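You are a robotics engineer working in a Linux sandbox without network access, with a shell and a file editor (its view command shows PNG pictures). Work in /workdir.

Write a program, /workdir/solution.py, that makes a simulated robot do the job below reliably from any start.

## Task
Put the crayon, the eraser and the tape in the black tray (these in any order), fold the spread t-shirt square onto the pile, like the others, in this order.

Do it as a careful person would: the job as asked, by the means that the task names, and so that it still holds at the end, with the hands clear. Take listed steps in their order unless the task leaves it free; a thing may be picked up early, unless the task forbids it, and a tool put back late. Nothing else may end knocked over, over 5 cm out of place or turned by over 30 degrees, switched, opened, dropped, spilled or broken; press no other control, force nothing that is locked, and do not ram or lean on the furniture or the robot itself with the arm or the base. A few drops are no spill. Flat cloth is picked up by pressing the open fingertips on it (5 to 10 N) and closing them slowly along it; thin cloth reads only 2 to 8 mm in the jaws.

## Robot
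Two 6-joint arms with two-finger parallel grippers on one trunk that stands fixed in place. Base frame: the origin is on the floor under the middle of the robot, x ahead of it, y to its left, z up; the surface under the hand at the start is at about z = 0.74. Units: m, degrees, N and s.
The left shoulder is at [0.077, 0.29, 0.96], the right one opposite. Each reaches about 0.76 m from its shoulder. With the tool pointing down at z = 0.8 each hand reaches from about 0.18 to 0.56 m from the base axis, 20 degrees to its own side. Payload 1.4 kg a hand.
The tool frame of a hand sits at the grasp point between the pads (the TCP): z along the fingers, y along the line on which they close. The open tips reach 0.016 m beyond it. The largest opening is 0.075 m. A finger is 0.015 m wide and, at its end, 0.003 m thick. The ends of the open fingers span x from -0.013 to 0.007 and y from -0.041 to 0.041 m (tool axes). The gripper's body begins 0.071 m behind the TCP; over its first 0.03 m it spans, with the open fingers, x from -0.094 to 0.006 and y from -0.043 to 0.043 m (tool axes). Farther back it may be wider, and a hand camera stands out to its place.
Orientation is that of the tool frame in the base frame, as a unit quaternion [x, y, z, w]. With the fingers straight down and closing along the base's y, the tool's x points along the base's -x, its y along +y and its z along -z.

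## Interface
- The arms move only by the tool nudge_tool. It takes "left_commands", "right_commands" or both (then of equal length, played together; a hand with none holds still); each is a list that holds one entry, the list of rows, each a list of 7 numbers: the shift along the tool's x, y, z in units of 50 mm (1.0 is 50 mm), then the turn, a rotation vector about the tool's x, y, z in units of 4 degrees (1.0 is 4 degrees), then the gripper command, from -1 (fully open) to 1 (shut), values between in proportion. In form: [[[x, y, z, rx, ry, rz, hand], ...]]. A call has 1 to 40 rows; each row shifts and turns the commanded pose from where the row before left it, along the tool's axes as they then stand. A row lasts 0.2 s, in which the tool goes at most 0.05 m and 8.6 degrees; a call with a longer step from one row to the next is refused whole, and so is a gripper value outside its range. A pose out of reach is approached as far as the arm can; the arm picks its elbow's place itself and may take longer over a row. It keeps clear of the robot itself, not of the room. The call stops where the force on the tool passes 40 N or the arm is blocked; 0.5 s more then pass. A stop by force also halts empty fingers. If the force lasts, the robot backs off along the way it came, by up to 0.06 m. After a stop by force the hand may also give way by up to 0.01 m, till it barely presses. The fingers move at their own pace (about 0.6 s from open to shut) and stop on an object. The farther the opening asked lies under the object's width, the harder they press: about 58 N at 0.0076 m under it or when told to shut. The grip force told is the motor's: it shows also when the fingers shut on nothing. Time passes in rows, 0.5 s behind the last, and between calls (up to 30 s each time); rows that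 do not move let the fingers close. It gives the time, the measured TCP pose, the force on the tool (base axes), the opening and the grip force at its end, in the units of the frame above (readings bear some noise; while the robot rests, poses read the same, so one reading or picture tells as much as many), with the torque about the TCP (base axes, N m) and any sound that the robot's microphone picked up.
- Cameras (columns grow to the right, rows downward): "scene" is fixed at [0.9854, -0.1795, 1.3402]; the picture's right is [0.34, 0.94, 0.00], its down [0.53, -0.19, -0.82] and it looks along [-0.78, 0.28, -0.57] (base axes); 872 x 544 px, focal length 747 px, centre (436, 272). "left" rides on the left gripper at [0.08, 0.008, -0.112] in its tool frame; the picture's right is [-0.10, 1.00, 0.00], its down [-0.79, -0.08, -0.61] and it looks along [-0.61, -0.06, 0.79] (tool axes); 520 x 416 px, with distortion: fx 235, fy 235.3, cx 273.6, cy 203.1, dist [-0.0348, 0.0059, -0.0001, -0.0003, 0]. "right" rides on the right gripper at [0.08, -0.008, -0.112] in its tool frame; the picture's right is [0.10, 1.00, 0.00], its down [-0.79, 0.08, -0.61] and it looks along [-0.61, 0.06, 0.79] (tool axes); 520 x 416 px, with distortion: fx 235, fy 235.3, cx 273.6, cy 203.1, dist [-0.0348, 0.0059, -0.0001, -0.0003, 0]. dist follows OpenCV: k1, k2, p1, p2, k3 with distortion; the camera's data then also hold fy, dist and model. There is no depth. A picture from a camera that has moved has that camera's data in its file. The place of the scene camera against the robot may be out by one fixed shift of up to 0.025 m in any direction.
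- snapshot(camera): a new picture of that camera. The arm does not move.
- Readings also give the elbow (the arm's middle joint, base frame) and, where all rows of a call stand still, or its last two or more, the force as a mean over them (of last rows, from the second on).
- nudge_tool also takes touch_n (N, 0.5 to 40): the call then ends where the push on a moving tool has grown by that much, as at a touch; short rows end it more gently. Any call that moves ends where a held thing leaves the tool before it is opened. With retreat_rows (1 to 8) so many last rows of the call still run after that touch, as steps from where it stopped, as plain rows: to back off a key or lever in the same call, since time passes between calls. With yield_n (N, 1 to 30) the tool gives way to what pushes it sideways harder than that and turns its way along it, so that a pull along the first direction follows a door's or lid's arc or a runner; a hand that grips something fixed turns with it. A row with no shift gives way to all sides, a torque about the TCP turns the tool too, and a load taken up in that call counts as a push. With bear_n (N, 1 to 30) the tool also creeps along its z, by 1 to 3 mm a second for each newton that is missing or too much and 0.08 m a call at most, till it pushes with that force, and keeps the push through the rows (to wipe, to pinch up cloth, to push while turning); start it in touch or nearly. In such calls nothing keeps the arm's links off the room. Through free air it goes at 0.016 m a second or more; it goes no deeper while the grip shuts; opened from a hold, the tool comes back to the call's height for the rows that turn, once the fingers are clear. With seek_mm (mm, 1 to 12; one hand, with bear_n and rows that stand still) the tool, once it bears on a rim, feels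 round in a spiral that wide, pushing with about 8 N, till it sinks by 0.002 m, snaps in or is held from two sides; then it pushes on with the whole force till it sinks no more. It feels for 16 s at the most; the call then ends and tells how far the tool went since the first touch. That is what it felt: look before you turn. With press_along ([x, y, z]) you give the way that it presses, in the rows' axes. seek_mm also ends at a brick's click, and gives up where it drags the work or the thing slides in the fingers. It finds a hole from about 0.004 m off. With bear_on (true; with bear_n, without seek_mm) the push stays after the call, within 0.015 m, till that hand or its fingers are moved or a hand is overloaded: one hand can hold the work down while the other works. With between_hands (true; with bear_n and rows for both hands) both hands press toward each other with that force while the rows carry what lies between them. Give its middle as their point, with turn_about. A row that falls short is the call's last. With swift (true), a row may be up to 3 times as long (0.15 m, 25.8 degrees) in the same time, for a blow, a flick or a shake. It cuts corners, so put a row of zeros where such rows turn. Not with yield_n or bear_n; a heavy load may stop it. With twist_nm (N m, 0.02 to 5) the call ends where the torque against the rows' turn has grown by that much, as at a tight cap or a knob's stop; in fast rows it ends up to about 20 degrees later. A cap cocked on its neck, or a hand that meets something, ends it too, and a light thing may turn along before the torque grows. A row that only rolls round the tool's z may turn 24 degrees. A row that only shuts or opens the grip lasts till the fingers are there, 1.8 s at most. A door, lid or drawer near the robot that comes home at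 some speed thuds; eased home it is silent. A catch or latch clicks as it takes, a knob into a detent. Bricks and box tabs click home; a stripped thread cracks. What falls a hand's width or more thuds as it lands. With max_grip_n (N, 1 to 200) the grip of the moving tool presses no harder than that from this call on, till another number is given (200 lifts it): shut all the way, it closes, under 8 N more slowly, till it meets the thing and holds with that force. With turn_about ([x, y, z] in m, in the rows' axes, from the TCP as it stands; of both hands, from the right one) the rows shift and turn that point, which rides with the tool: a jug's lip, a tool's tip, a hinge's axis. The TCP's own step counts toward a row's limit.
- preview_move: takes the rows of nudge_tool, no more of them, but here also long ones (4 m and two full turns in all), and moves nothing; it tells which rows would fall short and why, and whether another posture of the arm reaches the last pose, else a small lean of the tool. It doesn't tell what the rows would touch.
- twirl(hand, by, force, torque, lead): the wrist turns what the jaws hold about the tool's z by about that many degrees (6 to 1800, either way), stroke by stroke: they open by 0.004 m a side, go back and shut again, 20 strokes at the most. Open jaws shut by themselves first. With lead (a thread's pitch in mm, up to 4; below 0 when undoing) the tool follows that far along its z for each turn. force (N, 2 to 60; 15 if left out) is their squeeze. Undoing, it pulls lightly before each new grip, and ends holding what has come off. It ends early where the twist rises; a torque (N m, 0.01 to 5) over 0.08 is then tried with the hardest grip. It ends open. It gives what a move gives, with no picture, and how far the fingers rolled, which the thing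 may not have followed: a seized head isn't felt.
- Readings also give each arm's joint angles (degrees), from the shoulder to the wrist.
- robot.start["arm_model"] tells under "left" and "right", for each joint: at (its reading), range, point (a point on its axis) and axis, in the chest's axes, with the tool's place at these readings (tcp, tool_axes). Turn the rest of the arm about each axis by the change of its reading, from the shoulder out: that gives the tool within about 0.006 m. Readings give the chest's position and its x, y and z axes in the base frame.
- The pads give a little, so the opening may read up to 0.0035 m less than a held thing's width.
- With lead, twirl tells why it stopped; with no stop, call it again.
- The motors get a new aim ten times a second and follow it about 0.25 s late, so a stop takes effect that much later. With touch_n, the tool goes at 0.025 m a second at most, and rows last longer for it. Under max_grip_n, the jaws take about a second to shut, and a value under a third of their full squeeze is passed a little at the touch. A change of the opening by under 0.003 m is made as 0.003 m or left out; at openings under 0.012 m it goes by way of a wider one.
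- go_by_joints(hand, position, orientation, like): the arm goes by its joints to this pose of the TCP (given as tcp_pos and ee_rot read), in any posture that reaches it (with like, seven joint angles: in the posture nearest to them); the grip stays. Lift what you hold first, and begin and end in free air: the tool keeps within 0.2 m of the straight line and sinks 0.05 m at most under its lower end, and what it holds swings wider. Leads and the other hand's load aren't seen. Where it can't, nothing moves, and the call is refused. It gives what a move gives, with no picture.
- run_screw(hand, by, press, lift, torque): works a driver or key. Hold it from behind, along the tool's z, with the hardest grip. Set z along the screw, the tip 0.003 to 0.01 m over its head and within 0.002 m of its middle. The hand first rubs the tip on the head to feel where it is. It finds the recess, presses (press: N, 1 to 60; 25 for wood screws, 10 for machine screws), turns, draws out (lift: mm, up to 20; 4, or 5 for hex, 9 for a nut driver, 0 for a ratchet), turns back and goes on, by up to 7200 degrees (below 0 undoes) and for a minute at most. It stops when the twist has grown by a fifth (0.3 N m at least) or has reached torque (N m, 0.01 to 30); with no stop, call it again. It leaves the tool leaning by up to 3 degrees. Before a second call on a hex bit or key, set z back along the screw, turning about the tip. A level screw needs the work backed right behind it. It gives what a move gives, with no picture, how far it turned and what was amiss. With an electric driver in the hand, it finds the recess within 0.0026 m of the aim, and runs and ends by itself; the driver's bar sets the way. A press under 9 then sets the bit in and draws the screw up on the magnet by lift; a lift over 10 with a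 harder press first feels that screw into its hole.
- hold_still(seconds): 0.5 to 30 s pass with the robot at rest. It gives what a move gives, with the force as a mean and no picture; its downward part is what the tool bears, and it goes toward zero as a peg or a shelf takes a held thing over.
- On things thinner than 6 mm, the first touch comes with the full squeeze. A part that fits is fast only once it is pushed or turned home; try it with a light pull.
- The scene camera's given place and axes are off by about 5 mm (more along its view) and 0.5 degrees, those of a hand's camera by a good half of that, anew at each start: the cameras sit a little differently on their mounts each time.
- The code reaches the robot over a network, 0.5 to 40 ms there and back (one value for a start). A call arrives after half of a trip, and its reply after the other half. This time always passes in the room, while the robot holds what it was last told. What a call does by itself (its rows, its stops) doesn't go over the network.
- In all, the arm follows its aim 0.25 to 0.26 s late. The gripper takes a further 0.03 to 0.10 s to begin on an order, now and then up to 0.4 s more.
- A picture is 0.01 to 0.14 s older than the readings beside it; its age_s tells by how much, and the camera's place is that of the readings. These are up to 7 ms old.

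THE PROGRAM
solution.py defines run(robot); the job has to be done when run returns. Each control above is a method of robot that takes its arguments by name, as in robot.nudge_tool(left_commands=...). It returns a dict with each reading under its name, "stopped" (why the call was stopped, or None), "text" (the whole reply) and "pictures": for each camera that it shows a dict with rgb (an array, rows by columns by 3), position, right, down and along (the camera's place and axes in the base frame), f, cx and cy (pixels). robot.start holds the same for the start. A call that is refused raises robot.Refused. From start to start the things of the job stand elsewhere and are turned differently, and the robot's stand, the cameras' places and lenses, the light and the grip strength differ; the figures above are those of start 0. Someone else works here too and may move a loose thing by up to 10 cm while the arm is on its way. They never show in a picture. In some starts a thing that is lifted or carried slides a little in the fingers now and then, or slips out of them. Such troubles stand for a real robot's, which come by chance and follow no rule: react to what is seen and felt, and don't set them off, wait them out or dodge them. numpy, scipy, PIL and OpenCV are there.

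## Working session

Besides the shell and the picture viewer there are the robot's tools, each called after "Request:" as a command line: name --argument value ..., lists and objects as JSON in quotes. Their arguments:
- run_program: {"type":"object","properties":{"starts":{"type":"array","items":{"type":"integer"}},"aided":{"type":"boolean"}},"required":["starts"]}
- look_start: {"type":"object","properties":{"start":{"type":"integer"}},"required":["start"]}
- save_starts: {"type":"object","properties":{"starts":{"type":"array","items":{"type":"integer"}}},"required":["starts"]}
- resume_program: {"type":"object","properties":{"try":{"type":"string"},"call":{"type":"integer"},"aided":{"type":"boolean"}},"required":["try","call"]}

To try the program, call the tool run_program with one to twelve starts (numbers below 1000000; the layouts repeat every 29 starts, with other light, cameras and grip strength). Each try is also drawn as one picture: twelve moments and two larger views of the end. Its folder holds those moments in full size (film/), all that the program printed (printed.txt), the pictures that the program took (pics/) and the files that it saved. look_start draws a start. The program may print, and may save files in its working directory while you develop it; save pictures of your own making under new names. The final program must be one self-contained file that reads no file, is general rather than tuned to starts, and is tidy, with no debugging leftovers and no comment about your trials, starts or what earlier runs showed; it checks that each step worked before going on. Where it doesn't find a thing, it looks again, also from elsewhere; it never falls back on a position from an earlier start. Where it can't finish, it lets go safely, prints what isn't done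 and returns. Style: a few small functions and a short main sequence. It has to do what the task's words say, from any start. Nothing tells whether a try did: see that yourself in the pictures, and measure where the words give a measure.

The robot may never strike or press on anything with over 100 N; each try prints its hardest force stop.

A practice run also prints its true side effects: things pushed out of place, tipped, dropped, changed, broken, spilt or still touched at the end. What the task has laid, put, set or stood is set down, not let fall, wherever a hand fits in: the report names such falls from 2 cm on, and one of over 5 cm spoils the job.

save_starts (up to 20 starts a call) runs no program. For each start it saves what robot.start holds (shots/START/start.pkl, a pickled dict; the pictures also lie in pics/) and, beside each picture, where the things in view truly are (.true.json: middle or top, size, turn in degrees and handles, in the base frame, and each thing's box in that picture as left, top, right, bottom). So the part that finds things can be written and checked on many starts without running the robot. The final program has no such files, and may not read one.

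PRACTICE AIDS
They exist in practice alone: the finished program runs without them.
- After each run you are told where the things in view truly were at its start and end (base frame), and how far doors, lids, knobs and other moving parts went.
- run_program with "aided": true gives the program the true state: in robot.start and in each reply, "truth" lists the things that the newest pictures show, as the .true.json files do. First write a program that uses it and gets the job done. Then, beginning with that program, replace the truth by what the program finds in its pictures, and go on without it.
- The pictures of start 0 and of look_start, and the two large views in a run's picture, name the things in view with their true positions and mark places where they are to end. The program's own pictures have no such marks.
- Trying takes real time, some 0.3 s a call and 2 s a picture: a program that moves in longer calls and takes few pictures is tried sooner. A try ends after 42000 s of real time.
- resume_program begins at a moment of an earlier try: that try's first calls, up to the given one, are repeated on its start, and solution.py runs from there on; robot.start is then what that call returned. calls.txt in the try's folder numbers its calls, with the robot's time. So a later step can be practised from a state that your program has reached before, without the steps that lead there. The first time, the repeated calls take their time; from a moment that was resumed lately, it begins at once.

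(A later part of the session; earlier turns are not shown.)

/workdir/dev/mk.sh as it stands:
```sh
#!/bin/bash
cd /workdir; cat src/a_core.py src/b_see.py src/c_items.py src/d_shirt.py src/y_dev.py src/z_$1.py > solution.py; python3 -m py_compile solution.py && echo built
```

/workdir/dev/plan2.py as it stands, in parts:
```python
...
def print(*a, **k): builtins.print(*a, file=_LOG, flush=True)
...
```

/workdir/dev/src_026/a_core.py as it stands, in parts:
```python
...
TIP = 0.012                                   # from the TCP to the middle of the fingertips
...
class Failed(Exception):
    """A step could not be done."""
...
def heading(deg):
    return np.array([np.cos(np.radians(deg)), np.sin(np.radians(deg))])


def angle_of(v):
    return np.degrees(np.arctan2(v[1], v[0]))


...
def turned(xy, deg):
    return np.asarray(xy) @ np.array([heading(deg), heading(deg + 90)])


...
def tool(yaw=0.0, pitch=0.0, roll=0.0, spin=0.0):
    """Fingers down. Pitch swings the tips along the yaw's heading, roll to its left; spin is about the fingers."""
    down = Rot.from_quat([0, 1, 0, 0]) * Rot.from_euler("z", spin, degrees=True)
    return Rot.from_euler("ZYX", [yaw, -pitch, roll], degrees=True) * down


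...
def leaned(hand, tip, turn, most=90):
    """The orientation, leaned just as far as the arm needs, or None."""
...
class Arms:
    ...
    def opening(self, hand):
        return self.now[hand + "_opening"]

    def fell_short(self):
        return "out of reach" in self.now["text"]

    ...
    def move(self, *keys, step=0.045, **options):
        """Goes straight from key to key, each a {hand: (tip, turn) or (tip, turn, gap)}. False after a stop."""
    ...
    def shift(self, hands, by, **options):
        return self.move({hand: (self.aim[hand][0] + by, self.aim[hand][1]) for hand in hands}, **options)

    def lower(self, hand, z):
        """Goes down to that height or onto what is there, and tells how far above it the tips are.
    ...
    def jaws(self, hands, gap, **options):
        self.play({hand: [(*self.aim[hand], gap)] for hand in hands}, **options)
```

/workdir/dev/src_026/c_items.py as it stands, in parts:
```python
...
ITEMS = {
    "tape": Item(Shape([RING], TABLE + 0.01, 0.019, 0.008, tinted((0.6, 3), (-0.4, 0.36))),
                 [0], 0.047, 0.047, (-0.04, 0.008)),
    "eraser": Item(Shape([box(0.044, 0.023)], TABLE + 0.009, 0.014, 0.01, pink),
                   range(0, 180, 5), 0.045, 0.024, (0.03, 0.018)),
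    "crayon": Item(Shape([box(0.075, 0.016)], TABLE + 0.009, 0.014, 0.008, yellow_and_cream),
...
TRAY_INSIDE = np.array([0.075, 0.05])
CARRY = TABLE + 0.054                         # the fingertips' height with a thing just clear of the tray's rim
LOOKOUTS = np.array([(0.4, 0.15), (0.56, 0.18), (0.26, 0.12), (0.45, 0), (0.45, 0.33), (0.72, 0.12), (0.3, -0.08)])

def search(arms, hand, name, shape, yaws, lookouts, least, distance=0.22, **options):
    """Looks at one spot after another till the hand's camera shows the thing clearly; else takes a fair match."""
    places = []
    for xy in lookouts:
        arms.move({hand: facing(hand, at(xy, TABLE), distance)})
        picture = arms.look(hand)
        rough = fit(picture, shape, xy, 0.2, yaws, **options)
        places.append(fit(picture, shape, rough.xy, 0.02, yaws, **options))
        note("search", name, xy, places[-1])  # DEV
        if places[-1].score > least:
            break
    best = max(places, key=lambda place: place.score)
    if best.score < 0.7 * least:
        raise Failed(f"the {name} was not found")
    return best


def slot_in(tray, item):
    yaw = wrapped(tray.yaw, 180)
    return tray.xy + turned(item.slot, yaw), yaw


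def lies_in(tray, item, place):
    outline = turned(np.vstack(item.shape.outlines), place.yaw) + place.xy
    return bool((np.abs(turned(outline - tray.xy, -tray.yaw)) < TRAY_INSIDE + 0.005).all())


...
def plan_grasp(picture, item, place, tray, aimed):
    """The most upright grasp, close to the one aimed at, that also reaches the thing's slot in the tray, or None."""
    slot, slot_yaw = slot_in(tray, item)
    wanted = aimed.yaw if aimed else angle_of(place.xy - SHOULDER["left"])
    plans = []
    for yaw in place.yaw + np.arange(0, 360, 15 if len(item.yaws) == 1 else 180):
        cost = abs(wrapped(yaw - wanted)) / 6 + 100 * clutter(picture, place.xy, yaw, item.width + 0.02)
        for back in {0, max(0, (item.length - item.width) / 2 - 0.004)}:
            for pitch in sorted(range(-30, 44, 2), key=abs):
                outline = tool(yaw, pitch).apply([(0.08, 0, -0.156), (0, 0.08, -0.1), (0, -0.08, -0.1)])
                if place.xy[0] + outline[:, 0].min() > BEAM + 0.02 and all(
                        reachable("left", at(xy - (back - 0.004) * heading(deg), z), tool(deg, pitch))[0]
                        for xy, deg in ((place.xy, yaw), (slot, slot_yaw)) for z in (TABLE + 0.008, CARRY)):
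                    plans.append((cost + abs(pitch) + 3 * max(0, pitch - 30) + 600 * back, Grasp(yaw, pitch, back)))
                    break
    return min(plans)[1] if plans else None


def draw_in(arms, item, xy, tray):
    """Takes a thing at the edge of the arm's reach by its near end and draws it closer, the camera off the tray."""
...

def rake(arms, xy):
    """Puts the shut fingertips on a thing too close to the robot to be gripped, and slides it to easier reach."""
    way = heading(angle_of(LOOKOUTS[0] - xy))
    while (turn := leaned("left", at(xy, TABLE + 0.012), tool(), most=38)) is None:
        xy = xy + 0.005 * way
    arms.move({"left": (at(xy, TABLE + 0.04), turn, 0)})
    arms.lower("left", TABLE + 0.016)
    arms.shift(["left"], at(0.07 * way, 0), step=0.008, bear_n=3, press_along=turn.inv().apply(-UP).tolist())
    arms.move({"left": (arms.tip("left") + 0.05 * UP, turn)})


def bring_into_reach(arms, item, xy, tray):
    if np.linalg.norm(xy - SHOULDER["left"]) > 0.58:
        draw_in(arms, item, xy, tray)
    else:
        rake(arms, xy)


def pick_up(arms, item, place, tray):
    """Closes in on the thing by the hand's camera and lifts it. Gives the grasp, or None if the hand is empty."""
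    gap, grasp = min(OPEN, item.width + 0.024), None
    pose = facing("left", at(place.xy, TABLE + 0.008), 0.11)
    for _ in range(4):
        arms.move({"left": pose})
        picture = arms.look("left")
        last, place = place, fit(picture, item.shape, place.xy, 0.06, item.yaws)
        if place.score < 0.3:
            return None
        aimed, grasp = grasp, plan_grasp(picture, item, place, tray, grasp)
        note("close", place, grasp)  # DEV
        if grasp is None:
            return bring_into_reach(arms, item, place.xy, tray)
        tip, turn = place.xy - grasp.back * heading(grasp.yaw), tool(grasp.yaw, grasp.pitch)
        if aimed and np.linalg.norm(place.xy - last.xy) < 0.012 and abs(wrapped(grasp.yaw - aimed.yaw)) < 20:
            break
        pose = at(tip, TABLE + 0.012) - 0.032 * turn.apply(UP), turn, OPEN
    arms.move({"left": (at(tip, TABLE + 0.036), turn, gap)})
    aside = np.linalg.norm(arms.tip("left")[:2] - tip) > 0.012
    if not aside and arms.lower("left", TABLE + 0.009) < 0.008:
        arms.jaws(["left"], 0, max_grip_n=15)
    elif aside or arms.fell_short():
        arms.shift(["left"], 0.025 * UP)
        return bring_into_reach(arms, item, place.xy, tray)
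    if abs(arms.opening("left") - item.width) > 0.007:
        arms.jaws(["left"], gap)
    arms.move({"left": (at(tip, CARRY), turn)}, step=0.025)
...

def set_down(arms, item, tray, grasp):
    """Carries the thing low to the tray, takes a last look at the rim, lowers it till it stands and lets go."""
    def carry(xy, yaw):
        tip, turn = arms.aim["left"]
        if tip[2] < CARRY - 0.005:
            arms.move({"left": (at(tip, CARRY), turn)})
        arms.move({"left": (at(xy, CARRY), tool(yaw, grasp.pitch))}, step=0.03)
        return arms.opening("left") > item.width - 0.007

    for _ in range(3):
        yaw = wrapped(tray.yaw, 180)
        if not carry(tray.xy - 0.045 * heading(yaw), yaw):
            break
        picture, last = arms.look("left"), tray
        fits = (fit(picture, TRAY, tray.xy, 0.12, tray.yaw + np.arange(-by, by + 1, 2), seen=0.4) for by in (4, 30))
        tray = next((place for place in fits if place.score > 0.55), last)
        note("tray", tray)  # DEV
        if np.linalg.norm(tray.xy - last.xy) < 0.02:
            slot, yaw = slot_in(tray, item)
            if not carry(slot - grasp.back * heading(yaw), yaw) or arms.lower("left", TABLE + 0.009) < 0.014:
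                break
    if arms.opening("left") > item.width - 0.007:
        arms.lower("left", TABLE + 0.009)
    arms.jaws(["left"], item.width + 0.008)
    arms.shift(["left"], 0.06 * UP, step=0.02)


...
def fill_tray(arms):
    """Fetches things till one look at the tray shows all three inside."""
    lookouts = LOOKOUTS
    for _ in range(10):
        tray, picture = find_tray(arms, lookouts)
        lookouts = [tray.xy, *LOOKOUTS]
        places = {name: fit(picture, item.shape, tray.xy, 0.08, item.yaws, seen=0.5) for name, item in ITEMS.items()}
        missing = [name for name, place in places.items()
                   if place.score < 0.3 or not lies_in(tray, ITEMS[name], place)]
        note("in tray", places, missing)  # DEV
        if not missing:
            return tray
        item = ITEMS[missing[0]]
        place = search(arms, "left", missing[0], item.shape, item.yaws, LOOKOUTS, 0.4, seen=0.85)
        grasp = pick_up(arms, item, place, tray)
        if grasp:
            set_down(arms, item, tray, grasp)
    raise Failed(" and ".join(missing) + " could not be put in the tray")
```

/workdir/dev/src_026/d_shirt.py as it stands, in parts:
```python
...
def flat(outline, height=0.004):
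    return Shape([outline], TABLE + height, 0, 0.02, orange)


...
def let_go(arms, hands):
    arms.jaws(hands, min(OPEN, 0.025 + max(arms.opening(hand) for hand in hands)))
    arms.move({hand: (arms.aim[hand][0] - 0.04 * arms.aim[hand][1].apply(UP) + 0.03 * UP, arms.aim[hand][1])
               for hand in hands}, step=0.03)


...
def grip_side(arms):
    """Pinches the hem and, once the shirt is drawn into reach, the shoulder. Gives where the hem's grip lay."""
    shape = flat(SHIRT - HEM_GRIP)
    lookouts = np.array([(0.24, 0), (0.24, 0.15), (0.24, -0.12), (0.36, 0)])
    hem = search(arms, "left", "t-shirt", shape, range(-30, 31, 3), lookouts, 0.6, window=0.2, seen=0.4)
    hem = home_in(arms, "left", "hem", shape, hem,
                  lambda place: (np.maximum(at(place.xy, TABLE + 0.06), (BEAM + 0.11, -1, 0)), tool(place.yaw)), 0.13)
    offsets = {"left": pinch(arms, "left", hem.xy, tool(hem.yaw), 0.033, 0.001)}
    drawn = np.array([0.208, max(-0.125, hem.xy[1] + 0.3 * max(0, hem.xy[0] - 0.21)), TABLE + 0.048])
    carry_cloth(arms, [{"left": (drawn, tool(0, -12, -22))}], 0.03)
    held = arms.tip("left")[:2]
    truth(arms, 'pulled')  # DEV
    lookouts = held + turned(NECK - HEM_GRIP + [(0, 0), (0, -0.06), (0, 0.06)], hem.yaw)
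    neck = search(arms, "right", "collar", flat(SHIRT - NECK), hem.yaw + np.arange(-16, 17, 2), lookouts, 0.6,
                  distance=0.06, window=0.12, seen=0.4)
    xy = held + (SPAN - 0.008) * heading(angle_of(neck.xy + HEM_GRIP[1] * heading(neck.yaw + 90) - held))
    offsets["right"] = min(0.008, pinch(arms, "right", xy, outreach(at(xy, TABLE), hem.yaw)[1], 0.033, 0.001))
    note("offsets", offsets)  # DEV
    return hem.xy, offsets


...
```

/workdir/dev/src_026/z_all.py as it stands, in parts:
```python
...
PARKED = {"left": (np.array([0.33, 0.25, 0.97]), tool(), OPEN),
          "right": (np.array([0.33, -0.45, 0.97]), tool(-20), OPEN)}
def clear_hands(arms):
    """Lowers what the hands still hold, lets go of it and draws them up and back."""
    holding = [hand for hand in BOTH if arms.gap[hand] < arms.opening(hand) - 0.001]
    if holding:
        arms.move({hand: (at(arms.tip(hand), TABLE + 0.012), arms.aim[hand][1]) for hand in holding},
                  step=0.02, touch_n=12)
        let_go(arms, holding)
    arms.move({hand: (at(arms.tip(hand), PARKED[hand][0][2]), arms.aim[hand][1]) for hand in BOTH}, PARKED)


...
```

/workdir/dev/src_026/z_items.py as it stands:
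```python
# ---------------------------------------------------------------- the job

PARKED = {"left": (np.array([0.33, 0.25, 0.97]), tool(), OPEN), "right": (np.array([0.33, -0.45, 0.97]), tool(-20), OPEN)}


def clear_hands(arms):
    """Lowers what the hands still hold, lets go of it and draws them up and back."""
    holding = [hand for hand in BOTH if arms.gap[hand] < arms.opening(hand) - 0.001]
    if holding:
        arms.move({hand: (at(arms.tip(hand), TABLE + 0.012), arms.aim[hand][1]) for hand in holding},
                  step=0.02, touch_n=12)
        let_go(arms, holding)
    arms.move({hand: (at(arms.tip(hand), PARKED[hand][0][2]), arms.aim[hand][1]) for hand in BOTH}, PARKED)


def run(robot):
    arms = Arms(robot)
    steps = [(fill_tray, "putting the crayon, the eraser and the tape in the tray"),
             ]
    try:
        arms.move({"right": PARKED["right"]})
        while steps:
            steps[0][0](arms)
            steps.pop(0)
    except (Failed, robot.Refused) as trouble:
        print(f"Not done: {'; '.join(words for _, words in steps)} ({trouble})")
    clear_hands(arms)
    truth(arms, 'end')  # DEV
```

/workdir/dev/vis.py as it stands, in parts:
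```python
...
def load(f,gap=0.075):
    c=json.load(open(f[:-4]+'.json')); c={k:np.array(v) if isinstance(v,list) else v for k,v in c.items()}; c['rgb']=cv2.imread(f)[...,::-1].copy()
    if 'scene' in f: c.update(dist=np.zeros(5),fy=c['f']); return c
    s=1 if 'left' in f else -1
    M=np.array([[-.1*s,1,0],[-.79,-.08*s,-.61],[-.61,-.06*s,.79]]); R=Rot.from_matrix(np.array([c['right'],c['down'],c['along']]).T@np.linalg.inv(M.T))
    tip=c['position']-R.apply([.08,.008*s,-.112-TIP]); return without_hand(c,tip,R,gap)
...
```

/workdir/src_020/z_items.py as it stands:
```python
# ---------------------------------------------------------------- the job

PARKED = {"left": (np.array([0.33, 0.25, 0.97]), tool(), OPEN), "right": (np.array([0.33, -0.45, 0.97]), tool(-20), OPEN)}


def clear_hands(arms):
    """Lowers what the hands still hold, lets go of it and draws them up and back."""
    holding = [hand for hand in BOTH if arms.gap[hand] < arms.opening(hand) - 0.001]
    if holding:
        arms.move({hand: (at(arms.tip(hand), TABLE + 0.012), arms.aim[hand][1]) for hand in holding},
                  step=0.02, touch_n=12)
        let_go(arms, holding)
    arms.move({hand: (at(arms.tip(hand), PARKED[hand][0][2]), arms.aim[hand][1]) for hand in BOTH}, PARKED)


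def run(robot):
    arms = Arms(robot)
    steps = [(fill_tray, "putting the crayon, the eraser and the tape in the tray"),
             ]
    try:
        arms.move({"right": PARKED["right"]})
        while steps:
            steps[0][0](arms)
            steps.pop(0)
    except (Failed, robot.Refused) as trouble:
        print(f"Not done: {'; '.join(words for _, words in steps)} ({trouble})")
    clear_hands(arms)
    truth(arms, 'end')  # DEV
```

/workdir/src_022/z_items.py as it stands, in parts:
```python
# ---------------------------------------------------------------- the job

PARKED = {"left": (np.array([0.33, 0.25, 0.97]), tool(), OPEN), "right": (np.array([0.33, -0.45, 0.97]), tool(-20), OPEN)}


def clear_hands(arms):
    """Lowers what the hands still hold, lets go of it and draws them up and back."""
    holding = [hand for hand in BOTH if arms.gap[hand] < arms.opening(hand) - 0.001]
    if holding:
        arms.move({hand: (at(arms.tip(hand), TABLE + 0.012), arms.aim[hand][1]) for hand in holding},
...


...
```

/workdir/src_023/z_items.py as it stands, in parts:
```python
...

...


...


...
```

View /workdir/dev/m1.png

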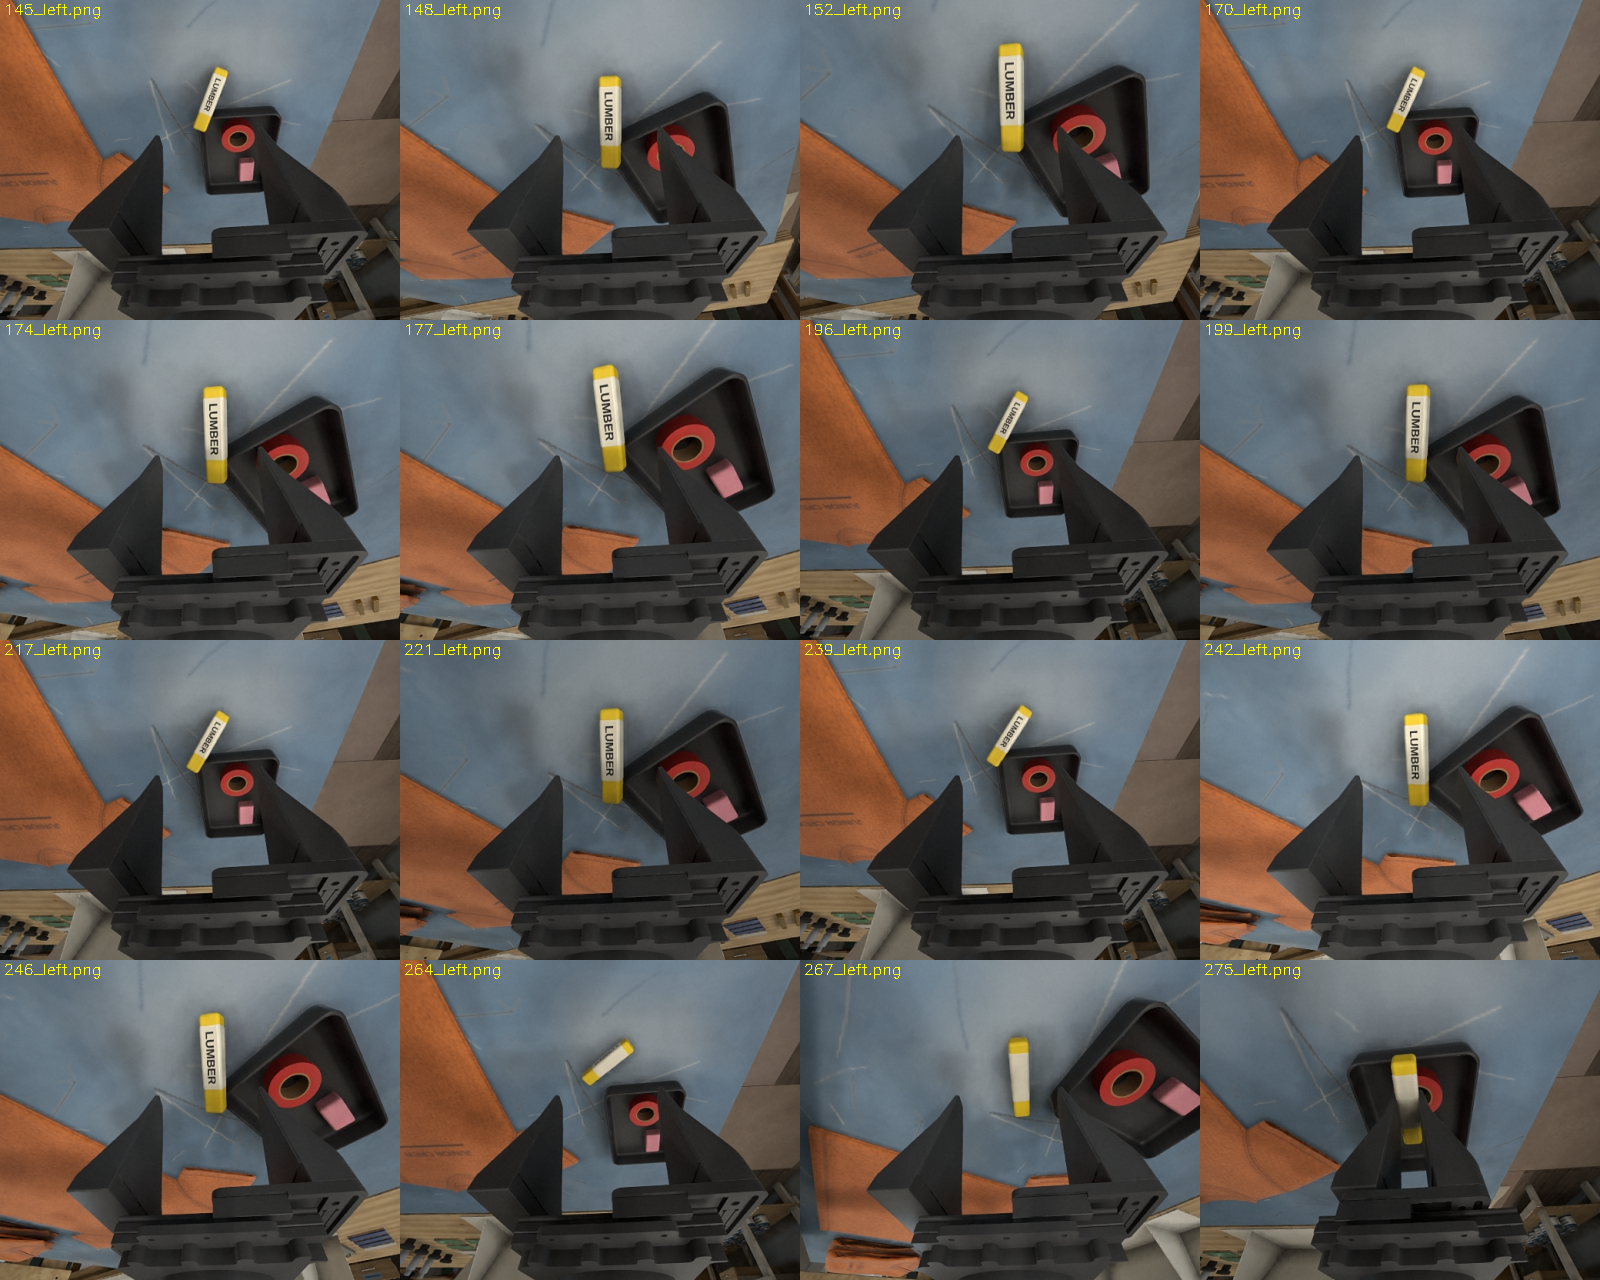

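```bash
cd /workdir; python3 - <<'P'
import re
def sub(path, old, new):
    s=open(path).read(); assert s.count(old)==1,(path,old,s.count(old)); open(path,'w').write(s.replace(old,new))
c='src/c_items.py'
sub(c,'def search(arms, hand, name, shape, yaws, lookouts, least, distance=0.22, **options):','def search(arms, hand, name, shape, yaws, lookouts, least, distance=0.22, radius=0.2, **options):')
sub(c,'rough = fit(picture, shape, xy, 0.2, yaws, **options)','rough = fit(picture, shape, xy, radius, yaws, **options)')
sub(c,'''def lies_in(tray, item, place):
    outline = turned(np.vstack(item.shape.outlines), place.yaw) + place.xy
    return bool((np.abs(turned(outline - tray.xy, -tray.yaw)) < TRAY_INSIDE + 0.005).all())
''','''def beyond(tray, points):
    """How far the points lie outside the tray's floor; below 0 inside."""
    return (np.abs(turned(points - tray.xy, -tray.yaw)) - TRAY_INSIDE).max(-1)


def lies_in(tray, item, place):
    return beyond(tray, turned(np.vstack(item.shape.outlines), place.yaw) + place.xy).max() < 0.005


def clear_of_wall(tray, xy, yaw, gap):
    fingers = beyond(tray, xy + turned(box(0.012, gap), yaw))
    return fingers.min() > 0.008 or fingers.max() < 0
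''')
sub(c,'''        for back in {0, max(0, (item.length - item.width) / 2 - 0.004)}:
            for pitch in sorted(range(-30, 44, 2), key=abs):
''','''        for back in {0, max(0, (item.length - item.width) / 2 - 0.004)}:
            if not clear_of_wall(tray, place.xy - back * heading(yaw), yaw, item.width + 0.024):
                continue
            for pitch in sorted(range(-30, 44, 2), key=abs):
''')
s=open(c).read()
a=s.index('def rake('); b=s.index('def pick_up(')
s=s[:a]+'''def rake(arms, xy, by):
    """Puts the shut fingertips on a thing and slides it by that much."""
    while (turn := leaned("left", at(xy, TABLE + 0.012), tool(), most=38)) is None:
        xy = xy + 0.005 * heading(angle_of(LOOKOUTS[0] - xy))
    arms.jaws(["left"], 0)
    arms.move({"left": (at(xy, TABLE + 0.06), turn)})
    arms.lower("left", TABLE + 0.016)
    arms.shift(["left"], at(by, 0), step=0.008, bear_n=3, press_along=turn.inv().apply(-UP).tolist())
    arms.move({"left": (arms.tip("left") + 0.05 * UP, turn)})


def free(arms, item, xy, tray):
    """Shifts a thing that can't be gripped where it lies: off the rim into the tray, else to open ground in reach."""
    def awkward(goal):
        return np.linalg.norm(goal - LOOKOUTS[0]) + 3 * max(0, 0.07 - beyond(tray, goal))

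    if beyond(tray, xy) < 0:
        rake(arms, xy, 0.02 * heading(angle_of(tray.xy - xy)))
    elif np.linalg.norm(xy - SHOULDER["left"]) > 0.58:
        draw_in(arms, item, xy, tray)
    else:
        rake(arms, xy, min((xy + 0.07 * heading(deg) for deg in range(0, 360, 15)), key=awkward) - xy)


def holding(arms):
    return arms.opening("left") > 0.007


'''+s[b:]
open(c,'w').write(s)
sub(c,'''        if grasp is None:
            return bring_into_reach(arms, item, place.xy, tray)
''','''        if grasp is None:
            return free(arms, item, place.xy, tray)
''')
s=open(c).read()
a=s.index('    aside = np.linalg.norm(arms.tip("left")[:2] - tip) > 0.012'); b=s.index('def set_down(')
s=s[:a]+'''    if np.linalg.norm(arms.tip("left")[:2] - tip) > 0.012 or arms.lower("left", TABLE + 0.009) > 0.008:
        arms.move({"left": (at(arms.tip("left"), TABLE + 0.06), turn)})
        return free(arms, item, place.xy, tray)
    arms.jaws(["left"], 0, max_grip_n=15)
    gripped = item.shape.height - 0.004 < arms.opening("left") < item.width + 0.007
    if not gripped:
        arms.jaws(["left"], gap)
    arms.move({"left": (at(tip, CARRY), turn)}, step=0.025)
    return grasp if gripped and holding(arms) else None


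'''+s[b:]
open(c,'w').write(s)
sub(c,'''        return arms.opening("left") > item.width - 0.007
''','''        return holding(arms)
''')
sub(c,'''    if arms.opening("left") > item.width - 0.007:
        arms.lower("left", TABLE + 0.009)
    arms.jaws(["left"], item.width + 0.008)
''','''    if holding(arms):
        arms.lower("left", TABLE + 0.009)
    arms.jaws(["left"], min(OPEN, max(item.width, arms.opening("left")) + 0.008))
''')
sub(c,'''    for _ in range(10):
        tray, picture''','''    for tries_left in reversed(range(15)):
        tray, picture''')
sub(c,'''            return tray
        item = ITEMS[missing[0]]
''','''            return
        if not tries_left:
            raise Failed(" and ".join(missing) + " could not be put in the tray")
        item = ITEMS[missing[0]]
''')
sub(c,'''            set_down(arms, item, tray, grasp)
    raise Failed(" and ".join(missing) + " could not be put in the tray")
''','''            set_down(arms, item, tray, grasp)
''')
d='src/d_shirt.py'
sub(d,'distance=0.06, window=0.12, seen=0.4)','distance=0.06, radius=0.07, window=0.12, seen=0.4)')
sub(d,'tool(hem.yaw), 0.033, 0.001)','tool(hem.yaw), 0.033, 0.002)')
sub(d,'hem.yaw)[1], 0.033, 0.001))','hem.yaw)[1], 0.033, 0.002))')
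z='src/z_all.py'
sub(z,'''    holding = [hand for hand in BOTH if arms.gap[hand] < arms.opening(hand) - 0.001]
    if holding:
        arms.move({hand: (at(arms.tip(hand), TABLE + 0.012), arms.aim[hand][1]) for hand in holding},
                  step=0.02, touch_n=12)
        let_go(arms, holding)
    arms.move({hand: (at(arms.tip(hand), PARKED[hand][0][2]), arms.aim[hand][1]) for hand in BOTH}, PARKED)
''','''    laden = [hand for hand in BOTH if arms.gap[hand] < arms.opening(hand) - 0.001]
    if laden:
        arms.move({hand: (at(arms.tip(hand), TABLE + 0.012), arms.aim[hand][1]) for hand in laden},
                  step=0.02, touch_n=12)
        let_go(arms, laden)
    for hand in ("right", "left"):
        arms.move({hand: (at(arms.tip(hand), PARKED[hand][0][2]), arms.aim[hand][1])}, {hand: PARKED[hand]})
''')
P
grep -n "fell_short" src/*.py; sed -n 100,205p src/c_items.py; cat dev/t10.py; ls shots | head -40
```

```text
src/a_core.py:141:    def fell_short(self):
    """Puts the shut fingertips on a thing and slides it by that much."""
    while (turn := leaned("left", at(xy, TABLE + 0.012), tool(), most=38)) is None:
        xy = xy + 0.005 * heading(angle_of(LOOKOUTS[0] - xy))
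    arms.jaws(["left"], 0)
    arms.move({"left": (at(xy, TABLE + 0.06), turn)})
    arms.lower("left", TABLE + 0.016)
    arms.shift(["left"], at(by, 0), step=0.008, bear_n=3, press_along=turn.inv().apply(-UP).tolist())
    arms.move({"left": (arms.tip("left") + 0.05 * UP, turn)})


def free(arms, item, xy, tray):
    """Shifts a thing that can't be gripped where it lies: off the rim into the tray, else to open ground in reach."""
    def awkward(goal):
        return np.linalg.norm(goal - LOOKOUTS[0]) + 3 * max(0, 0.07 - beyond(tray, goal))

    if beyond(tray, xy) < 0:
        rake(arms, xy, 0.02 * heading(angle_of(tray.xy - xy)))
    elif np.linalg.norm(xy - SHOULDER["left"]) > 0.58:
        draw_in(arms, item, xy, tray)
    else:
        rake(arms, xy, min((xy + 0.07 * heading(deg) for deg in range(0, 360, 15)), key=awkward) - xy)


def holding(arms):
    return arms.opening("left") > 0.007


def pick_up(arms, item, place, tray):
    """Closes in on the thing by the hand's camera and lifts it. Gives the grasp, or None if the hand is empty."""
    gap, grasp = min(OPEN, item.width + 0.024), None
    pose = facing("left", at(place.xy, TABLE + 0.008), 0.11)
    for _ in range(4):
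        arms.move({"left": pose})
        picture = arms.look("left")
        last, place = place, fit(picture, item.shape, place.xy, 0.06, item.yaws)
        if place.score < 0.3:
            return None
        aimed, grasp = grasp, plan_grasp(picture, item, place, tray, grasp)
        note("close", place, grasp)  # DEV
        if grasp is None:
            return free(arms, item, place.xy, tray)
        tip, turn = place.xy - grasp.back * heading(grasp.yaw), tool(grasp.yaw, grasp.pitch)
        if aimed and np.linalg.norm(place.xy - last.xy) < 0.012 and abs(wrapped(grasp.yaw - aimed.yaw)) < 20:
            break
        pose = at(tip, TABLE + 0.012) - 0.032 * turn.apply(UP), turn, OPEN
    arms.move({"left": (at(tip, TABLE + 0.036), turn, gap)})
    if np.linalg.norm(arms.tip("left")[:2] - tip) > 0.012 or arms.lower("left", TABLE + 0.009) > 0.008:
        arms.move({"left": (at(arms.tip("left"), TABLE + 0.06), turn)})
        return free(arms, item, place.xy, tray)
    arms.jaws(["left"], 0, max_grip_n=15)
    gripped = item.shape.height - 0.004 < arms.opening("left") < item.width + 0.007
    if not gripped:
        arms.jaws(["left"], gap)
    arms.move({"left": (at(tip, CARRY), turn)}, step=0.025)
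    return grasp if gripped and holding(arms) else None


def set_down(arms, item, tray, grasp):
    """Carries the thing low to the tray, takes a last look at the rim, lowers it till it stands and lets go."""
    def carry(xy, yaw):
        tip, turn = arms.aim["left"]
        if tip[2] < CARRY - 0.005:
            arms.move({"left": (at(tip, CARRY), turn)})
        arms.move({"left": (at(xy, CARRY), tool(yaw, grasp.pitch))}, step=0.03)
        return holding(arms)

    for _ in range(3):
        yaw = wrapped(tray.yaw, 180)
        if not carry(tray.xy - 0.045 * heading(yaw), yaw):
            break
        picture, last = arms.look("left"), tray
        fits = (fit(picture, TRAY, tray.xy, 0.12, tray.yaw + np.arange(-by, by + 1, 2), seen=0.4) for by in (4, 30))
        tray = next((place for place in fits if place.score > 0.55), last)
        note("tray", tray)  # DEV
        if np.linalg.norm(tray.xy - last.xy) < 0.02:
            slot, yaw = slot_in(tray, item)
            if not carry(slot - grasp.back * heading(yaw), yaw) or arms.lower("left", TABLE + 0.009) < 0.014:
                break
    if holding(arms):
        arms.lower("left", TABLE + 0.009)
    arms.jaws(["left"], min(OPEN, max(item.width, arms.opening("left")) + 0.008))
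    arms.shift(["left"], 0.06 * UP, step=0.02)


def find_tray(arms, lookouts):
    """The tray's place, taken from right above it, and the picture that shows it."""
    for _ in range(3):
        tray = search(arms, "left", "tray", TRAY, range(0, 180, 4), lookouts, 0.58)
        arms.move({"left": facing("left", at(tray.xy, TABLE), 0.2, wrapped(tray.yaw, 180) / 2)})
        picture = arms.look("left")
        tray = fit(picture, TRAY, tray.xy, 0.06, range(0, 180, 2))
        note("over tray", tray)  # DEV
        if tray.score > 0.58:
            return tray, picture
    raise Failed("the tray was not found")


def fill_tray(arms):
    """Fetches things till one look at the tray shows all three inside."""
    lookouts = LOOKOUTS
    for tries_left in reversed(range(15)):
        tray, picture = find_tray(arms, lookouts)
        lookouts = [tray.xy, *LOOKOUTS]
        places = {name: fit(picture, item.shape, tray.xy, 0.08, item.yaws, seen=0.5) for name, item in ITEMS.items()}
        missing = [name for name, place in places.items()
                   if place.score < 0.3 or not lies_in(tray, ITEMS[name], place)]
import sys; sys.path.insert(0,'/workdir/dev')
from mock import *
CLS={33:(.244,-.12),26:(.194,-.07),9:(.294,-.22),22:(.244,-.27),7:(.194,-.22)}
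for n,(hx,cy) in CLS.items():
    g={}; exec(open('/workdir/solution.py').read(),g); m=Mock(n); P=g['Place']
    def search(arms,hand,name,shape,yaws,lookouts,least,**k):
        arms.move({hand:g['facing'](hand,g['at'](lookouts[0],.74),.22)}); arms.look(hand)
        return P(np.array([.667,cy]),0,1) if name=="collar" else P(np.array([hx+.025,cy+.1]) if name!="pile" else np.array([hx+.138,cy-.316]),0,1)
    g['search']=search; g['fit']=lambda pic,sh,near,*a,**k:P(near,np.median(a[1]),1); g['without_hand']=lambda *a:None; g['survey_pile']=lambda a,p:p._replace(score=1); g['fill_tray']=lambda a:0
    m.st['left_opening']=.075
    pin=g['pinch']; g['pinch']=lambda a,h,xy,t,gap,th:pin(a,h,xy,t,gap,.001)
    g['run'](m); print(n,m.calls)
0
1
10
11
12
13
14
15
16
17
18
19
2
20
21
22
23
24
25
26
27
28
29
3
30
31
32
33
34
35
36
37
38
39
4
5
6
7
8
9
```

```bash
cd /workdir; python3 - <<'P'
s=open('src/a_core.py').read()
old='''    def fell_short(self):
        return "out of reach" in self.now["text"]

'''
assert old in s; open('src/a_core.py','w').write(s.replace(old,''))
P
cat > dev/t30.py <<'P'
exec(open('/workdir/dev/vis.py').read())
import re
clutter=lambda *a:0
seen={}
for n in range(40):
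    T={}
    for f in glob.glob(f'shots/{n}/pics/*.true.json'):
        j=json.load(open(f)); j=j['things'] if isinstance(j,dict) else j
        for t in j: T[t['name']]=t
    if n==0: print({k:{a:b for a,b in v.items() if a!='box'} for k,v in T.items() if k in ('crayon','black tray','eraser')})
    if not all(k in T for k in ('crayon','eraser','tape','black tray')): print(n,'incomplete'); continue
    g=lambda t:np.array((t.get('centre') or t.get('top'))[:2])
    tray=Place(g(T['black tray']),T['black tray']['yaw']+90,1); out=[]
    for k,it in ITEMS.items():
        p=Place(g(T[k]),T[k]['yaw'],1); cw=clear_of_wall
        a=plan_grasp(None,it,p,tray,None); clear_of_wall=lambda *a:True; b=plan_grasp(None,it,p,tray,None); clear_of_wall=cw
        out.append(f"{k} {beyond(tray,p.xy):.3f} "+('' if a else 'NONE ')+('' if a==b else f'DIFF {a} {b}'))
    print(n,*out)
P
python3 dev/t30.py
cat > dev/t31.py <<'P'
exec(open('/workdir/dev/vis.py').read())
for d in sorted(glob.glob('runs/02[4567]_start*')):
    fs=sorted(glob.glob(d+'/pics/*right.png'))[1:2]
    if not fs: continue
    pic=load(fs[0]); c=json.load(open(fs[0][:-3]+'json'))
    M=np.array([[.1,1,0],[-.79,.08,-.61],[-.61,.06,.79]]); R=Rot.from_matrix(np.array([c['right'],c['down'],c['along']]).T@np.linalg.inv(M.T))
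    xy=(np.array(c['position'])-R.apply([.08,-.008,-.112-TIP-.06]))[:2]
    out=[]
    for r in (.2,.07):
        p=fit(pic,flat(SHIRT-NECK),xy,r,np.arange(-17,17,2),.12,.4); p=fit(pic,flat(SHIRT-NECK),p.xy,.02,np.arange(-17,17,2),.12,.4); out.append(p)
    print(d[5:],((out[1].xy-xy)*1000).round(),out[1].yaw,round(out[1].score,2),'' if np.linalg.norm(out[0].xy-out[1].xy)<.006 else ('WIDE',((out[0].xy-xy)*1000).round(),round(out[0].score,2)))
P
python3 dev/t31.py
```

```text
{'crayon': {'name': 'crayon', 'centre': [0.361, 0.169, 0.748], 'size': [0.075, 0.016, 0.016], 'yaw': -68.0, 'tilt': 0, 'foot_top_z': [0.74, 0.756]}, 'black tray': {'name': 'black tray', 'top': [0.516, 0.203, 0.744], 'size': [0.1, 0.15], 'yaw': -91.0}, 'eraser': {'name': 'eraser', 'centre': [0.325, 0.063, 0.748], 'size': [0.045, 0.024, 0.016], 'yaw': -96.0, 'tilt': 0, 'foot_top_z': [0.74, 0.756]}}
0 tape 0.103  eraser 0.114  crayon 0.079 
1 tape 0.061  eraser 0.078  crayon 0.214 NONE 
2 tape 0.100  eraser 0.177  crayon 0.113 
3 tape 0.057  eraser 0.245 NONE  crayon 0.086 
4 tape 0.054  eraser 0.124  crayon 0.109 
5 tape 0.150  eraser 0.150  crayon 0.180 
6 tape 0.107  eraser 0.205  crayon 0.146 
7 tape 0.123  eraser 0.069  crayon 0.105 
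8 tape 0.081  eraser 0.065  crayon 0.176 
9 tape 0.130  eraser 0.122  crayon 0.154 
10 tape 0.060  eraser 0.139  crayon 0.102 
11 tape 0.094  eraser 0.086  crayon 0.149 
12 tape 0.116  eraser 0.186  crayon 0.125 
13 tape 0.058  eraser 0.126  crayon 0.218 
14 tape 0.098  eraser 0.100  crayon 0.180 
15 tape 0.055  eraser 0.153  crayon 0.127 
16 tape 0.157  eraser 0.142  crayon 0.189 
17 tape 0.161  eraser 0.072  crayon 0.109 
18 tape 0.105  eraser 0.143  crayon 0.150 
19 tape 0.059  eraser 0.124  crayon 0.212 
20 tape 0.159  eraser 0.129  crayon 0.147 
21 tape 0.061  eraser 0.046  crayon 0.123 
22 tape 0.126  eraser 0.061  crayon 0.087 
23 tape 0.077  eraser 0.158  crayon 0.076 
24 tape 0.084  eraser 0.138  crayon 0.133 
25 tape 0.118  eraser 0.157  crayon 0.254 
26 tape 0.053  eraser 0.088  crayon 0.189 
27 tape 0.070  eraser 0.074  crayon 0.133 
28 tape 0.072  eraser 0.079  crayon 0.182 
29 tape 0.103  eraser 0.114  crayon 0.079 
30 tape 0.062  eraser 0.080  crayon 0.214 NONE 
31 tape 0.100  eraser 0.177  crayon 0.113 
32 tape 0.057  eraser 0.245 NONE  crayon 0.086 
33 tape 0.054  eraser 0.124  crayon 0.109 
34 tape 0.150  eraser 0.150  crayon 0.180 
35 tape 0.106  eraser 0.205  crayon 0.145 
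36 tape 0.123  eraser 0.069  crayon 0.105 
37 tape 0.080  eraser 0.065  crayon 0.176 
38 tape 0.130  eraser 0.122  crayon 0.154 
39 tape 0.060  eraser 0.139  crayon 0.102 
024_start116 [-16.  44.] -5.0 0.88 
024_start117 [-12.  12.] 3.0 0.9 
024_start118 [-2. 26.] -7.0 0.88 
024_start119 [20. 40.] -9.0 0.86 
024_start120 [-12.  30.] 5.0 0.88 
024_start122 [-22.  20.] -1.0 0.86 
024_start123 [12. 34.] -7.0 0.88 
024_start124 [-16. -32.] -1.0 0.86 
024_start125 [-10.   6.] 3.0 0.85 
024_start126 [-4. 20.] -3.0 0.9 
024_start127 [-14.  -4.] 5.0 0.85 
025_start128 [-20. -38.] -7.0 0.85 ('WIDE', array([ -40., -146.]), np.float64(0.89))
025_start129 [-10.  24.] 3.0 0.89 
025_start130 [-24.  16.] -3.0 0.84 ('WIDE', array([-38., 136.]), np.float64(0.86))
025_start131 [ 6. 34.] -7.0 0.87 
025_start132 [-18.  -2.] -3.0 0.9 
025_start133 [2. 4.] 3.0 0.9 
025_start134 [-8. 20.] -1.0 0.89 
025_start135 [-20.   6.] -9.0 0.85 
025_start136 [-24. -12.] -3.0 0.86 
025_start137 [-14.  28.] 3.0 0.85 
025_start138 [-20. -16.] -9.0 0.88 
025_start139 [-8. 10.] -5.0 0.89 
026_start140 [-28.   6.] -3.0 0.85 
026_start141 [-28.  24.] 3.0 0.82 ('WIDE', array([-42., 126.]), np.float64(0.86))
026_start142 [-6. 20.] -5.0 0.89 
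026_start143 [-18.   2.] -3.0 0.85 
026_start144 [-20.   8.] 3.0 0.84 
026_start150 [-12.   2.] -1.0 0.88 
026_start151 [-20.  16.] -1.0 0.86 
026_start160 [26. 22.] -5.0 0.9 
026_start162 [-10.  16.] 3.0 0.9 
026_start164 [-12.   6.] -9.0 0.88 
027_start141 [-30.  24.] 3.0 0.83 ('WIDE', array([-44., 128.]), np.float64(0.87))
027_start146 [ 0. 20.] 3.0 0.89 
027_start162 [-8.  8.] 3.0 0.91 
```

```bash
cd /workdir; cat src/z_items.py | tail -16; dev/mk.sh items
```

```text
    arms.move({hand: (at(arms.tip(hand), PARKED[hand][0][2]), arms.aim[hand][1]) for hand in BOTH}, PARKED)


def run(robot):
    arms = Arms(robot)
    steps = [(fill_tray, "putting the crayon, the eraser and the tape in the tray"),
             ]
    try:
        arms.move({"right": PARKED["right"]})
        while steps:
            steps[0][0](arms)
            steps.pop(0)
    except (Failed, robot.Refused) as trouble:
        print(f"Not done: {'; '.join(words for _, words in steps)} ({trouble})")
    clear_hands(arms)
    truth(arms, 'end')  # DEV
built
```

Request:
resume_program --try "026_start146" --call 112 --aided true

```text
start 146: the program ran to its end; ended at 393 s after 294 calls; force stops 0; side effects: none; picture: runs/029_start146/film.png
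truly, at the start (base frame, m): crayon middle [0.198, 0.061, 0.748], turned -98.0 degrees; black tray top [0.484, 0.238, 0.744], turned -89.0 degrees; eraser middle [0.331, 0.209, 0.748], turned 115.0 degrees; tape middle [0.434, 0.126, 0.749], turned -74.0 degrees; orange t-shirt middle [0.454, -0.17, 0.742], its own corners (two of the hem, then the upper outer ends) [[0.194, 0.012, 0.742], [0.194, -0.352, 0.743], [0.581, -0.445, 0.743], [0.581, 0.104, 0.743]], the middle of its top edge [0.678, -0.17, 0.742], 100% lying open; tray middle [0.484, 0.238, 0.754], turned -89.0 degrees
truly, at the end (base frame, m): crayon middle [0.485, 0.211, 0.752], turned 8.0 degrees; black tray top [0.48, 0.238, 0.744], turned -90.0 degrees; eraser middle [0.513, 0.255, 0.752], turned -178.0 degrees; tape middle [0.439, 0.238, 0.753], turned -43.0 degrees; orange t-shirt middle [0.454, -0.17, 0.742], its own corners (two of the hem, then the upper outer ends) [[0.194, 0.012, 0.742], [0.194, -0.352, 0.743], [0.581, -0.445, 0.743], [0.581, 0.104, 0.743]], the middle of its top edge [0.678, -0.17, 0.742], 100% lying open; folded orange t-shirt middle [0.332, -0.486, 0.771], turned -89.0 degrees; folded orange t-shirt middle [0.329, -0.483, 0.75], turned -91.0 degrees; tray middle [0.48, 0.238, 0.754], turned -90.0 degrees
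```

Request:
resume_program --try "026_start148" --call 57 --aided true

```text
start 148: the program ran to its end; ended at 135 s after 68 calls; force stops 0; side effects: none; picture: runs/030_start148/film.png
truly, at the start (base frame, m): crayon middle [0.444, 0.253, 0.748], turned -62.0 degrees; black tray top [0.601, 0.337, 0.744], turned -87.0 degrees; eraser middle [0.284, 0.27, 0.748], turned -165.0 degrees; tape middle [0.521, 0.226, 0.749], turned -116.0 degrees; orange t-shirt middle [0.504, -0.07, 0.742], its own corners (two of the hem, then the upper outer ends) [[0.244, 0.112, 0.742], [0.244, -0.252, 0.743], [0.631, -0.345, 0.743], [0.631, 0.204, 0.743]], the middle of its top edge [0.728, -0.07, 0.742], 100% lying open; tray middle [0.601, 0.337, 0.754], turned -87.0 degrees; folded orange t-shirt middle [0.382, -0.386, 0.771], turned -89.0 degrees; folded orange t-shirt middle [0.379, -0.383, 0.75], turned -91.0 degrees
truly, at the end (base frame, m): crayon middle [0.638, 0.318, 0.752], turned 6.0 degrees; black tray top [0.602, 0.338, 0.744], turned -87.0 degrees; eraser middle [0.635, 0.355, 0.756], turned -174.0 degrees; tape middle [0.565, 0.342, 0.753], turned -102.0 degrees; orange t-shirt middle [0.504, -0.07, 0.742], its own corners (two of the hem, then the upper outer ends) [[0.244, 0.112, 0.742], [0.244, -0.252, 0.743], [0.631, -0.345, 0.743], [0.631, 0.204, 0.743]], the middle of its top edge [0.728, -0.07, 0.742], 100% lying open; folded orange t-shirt middle [0.382, -0.386, 0.771], turned -89.0 degrees; folded orange t-shirt middle [0.379, -0.383, 0.75], turned -91.0 degrees; tray middle [0.602, 0.338, 0.754], turned -87.0 degrees
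```

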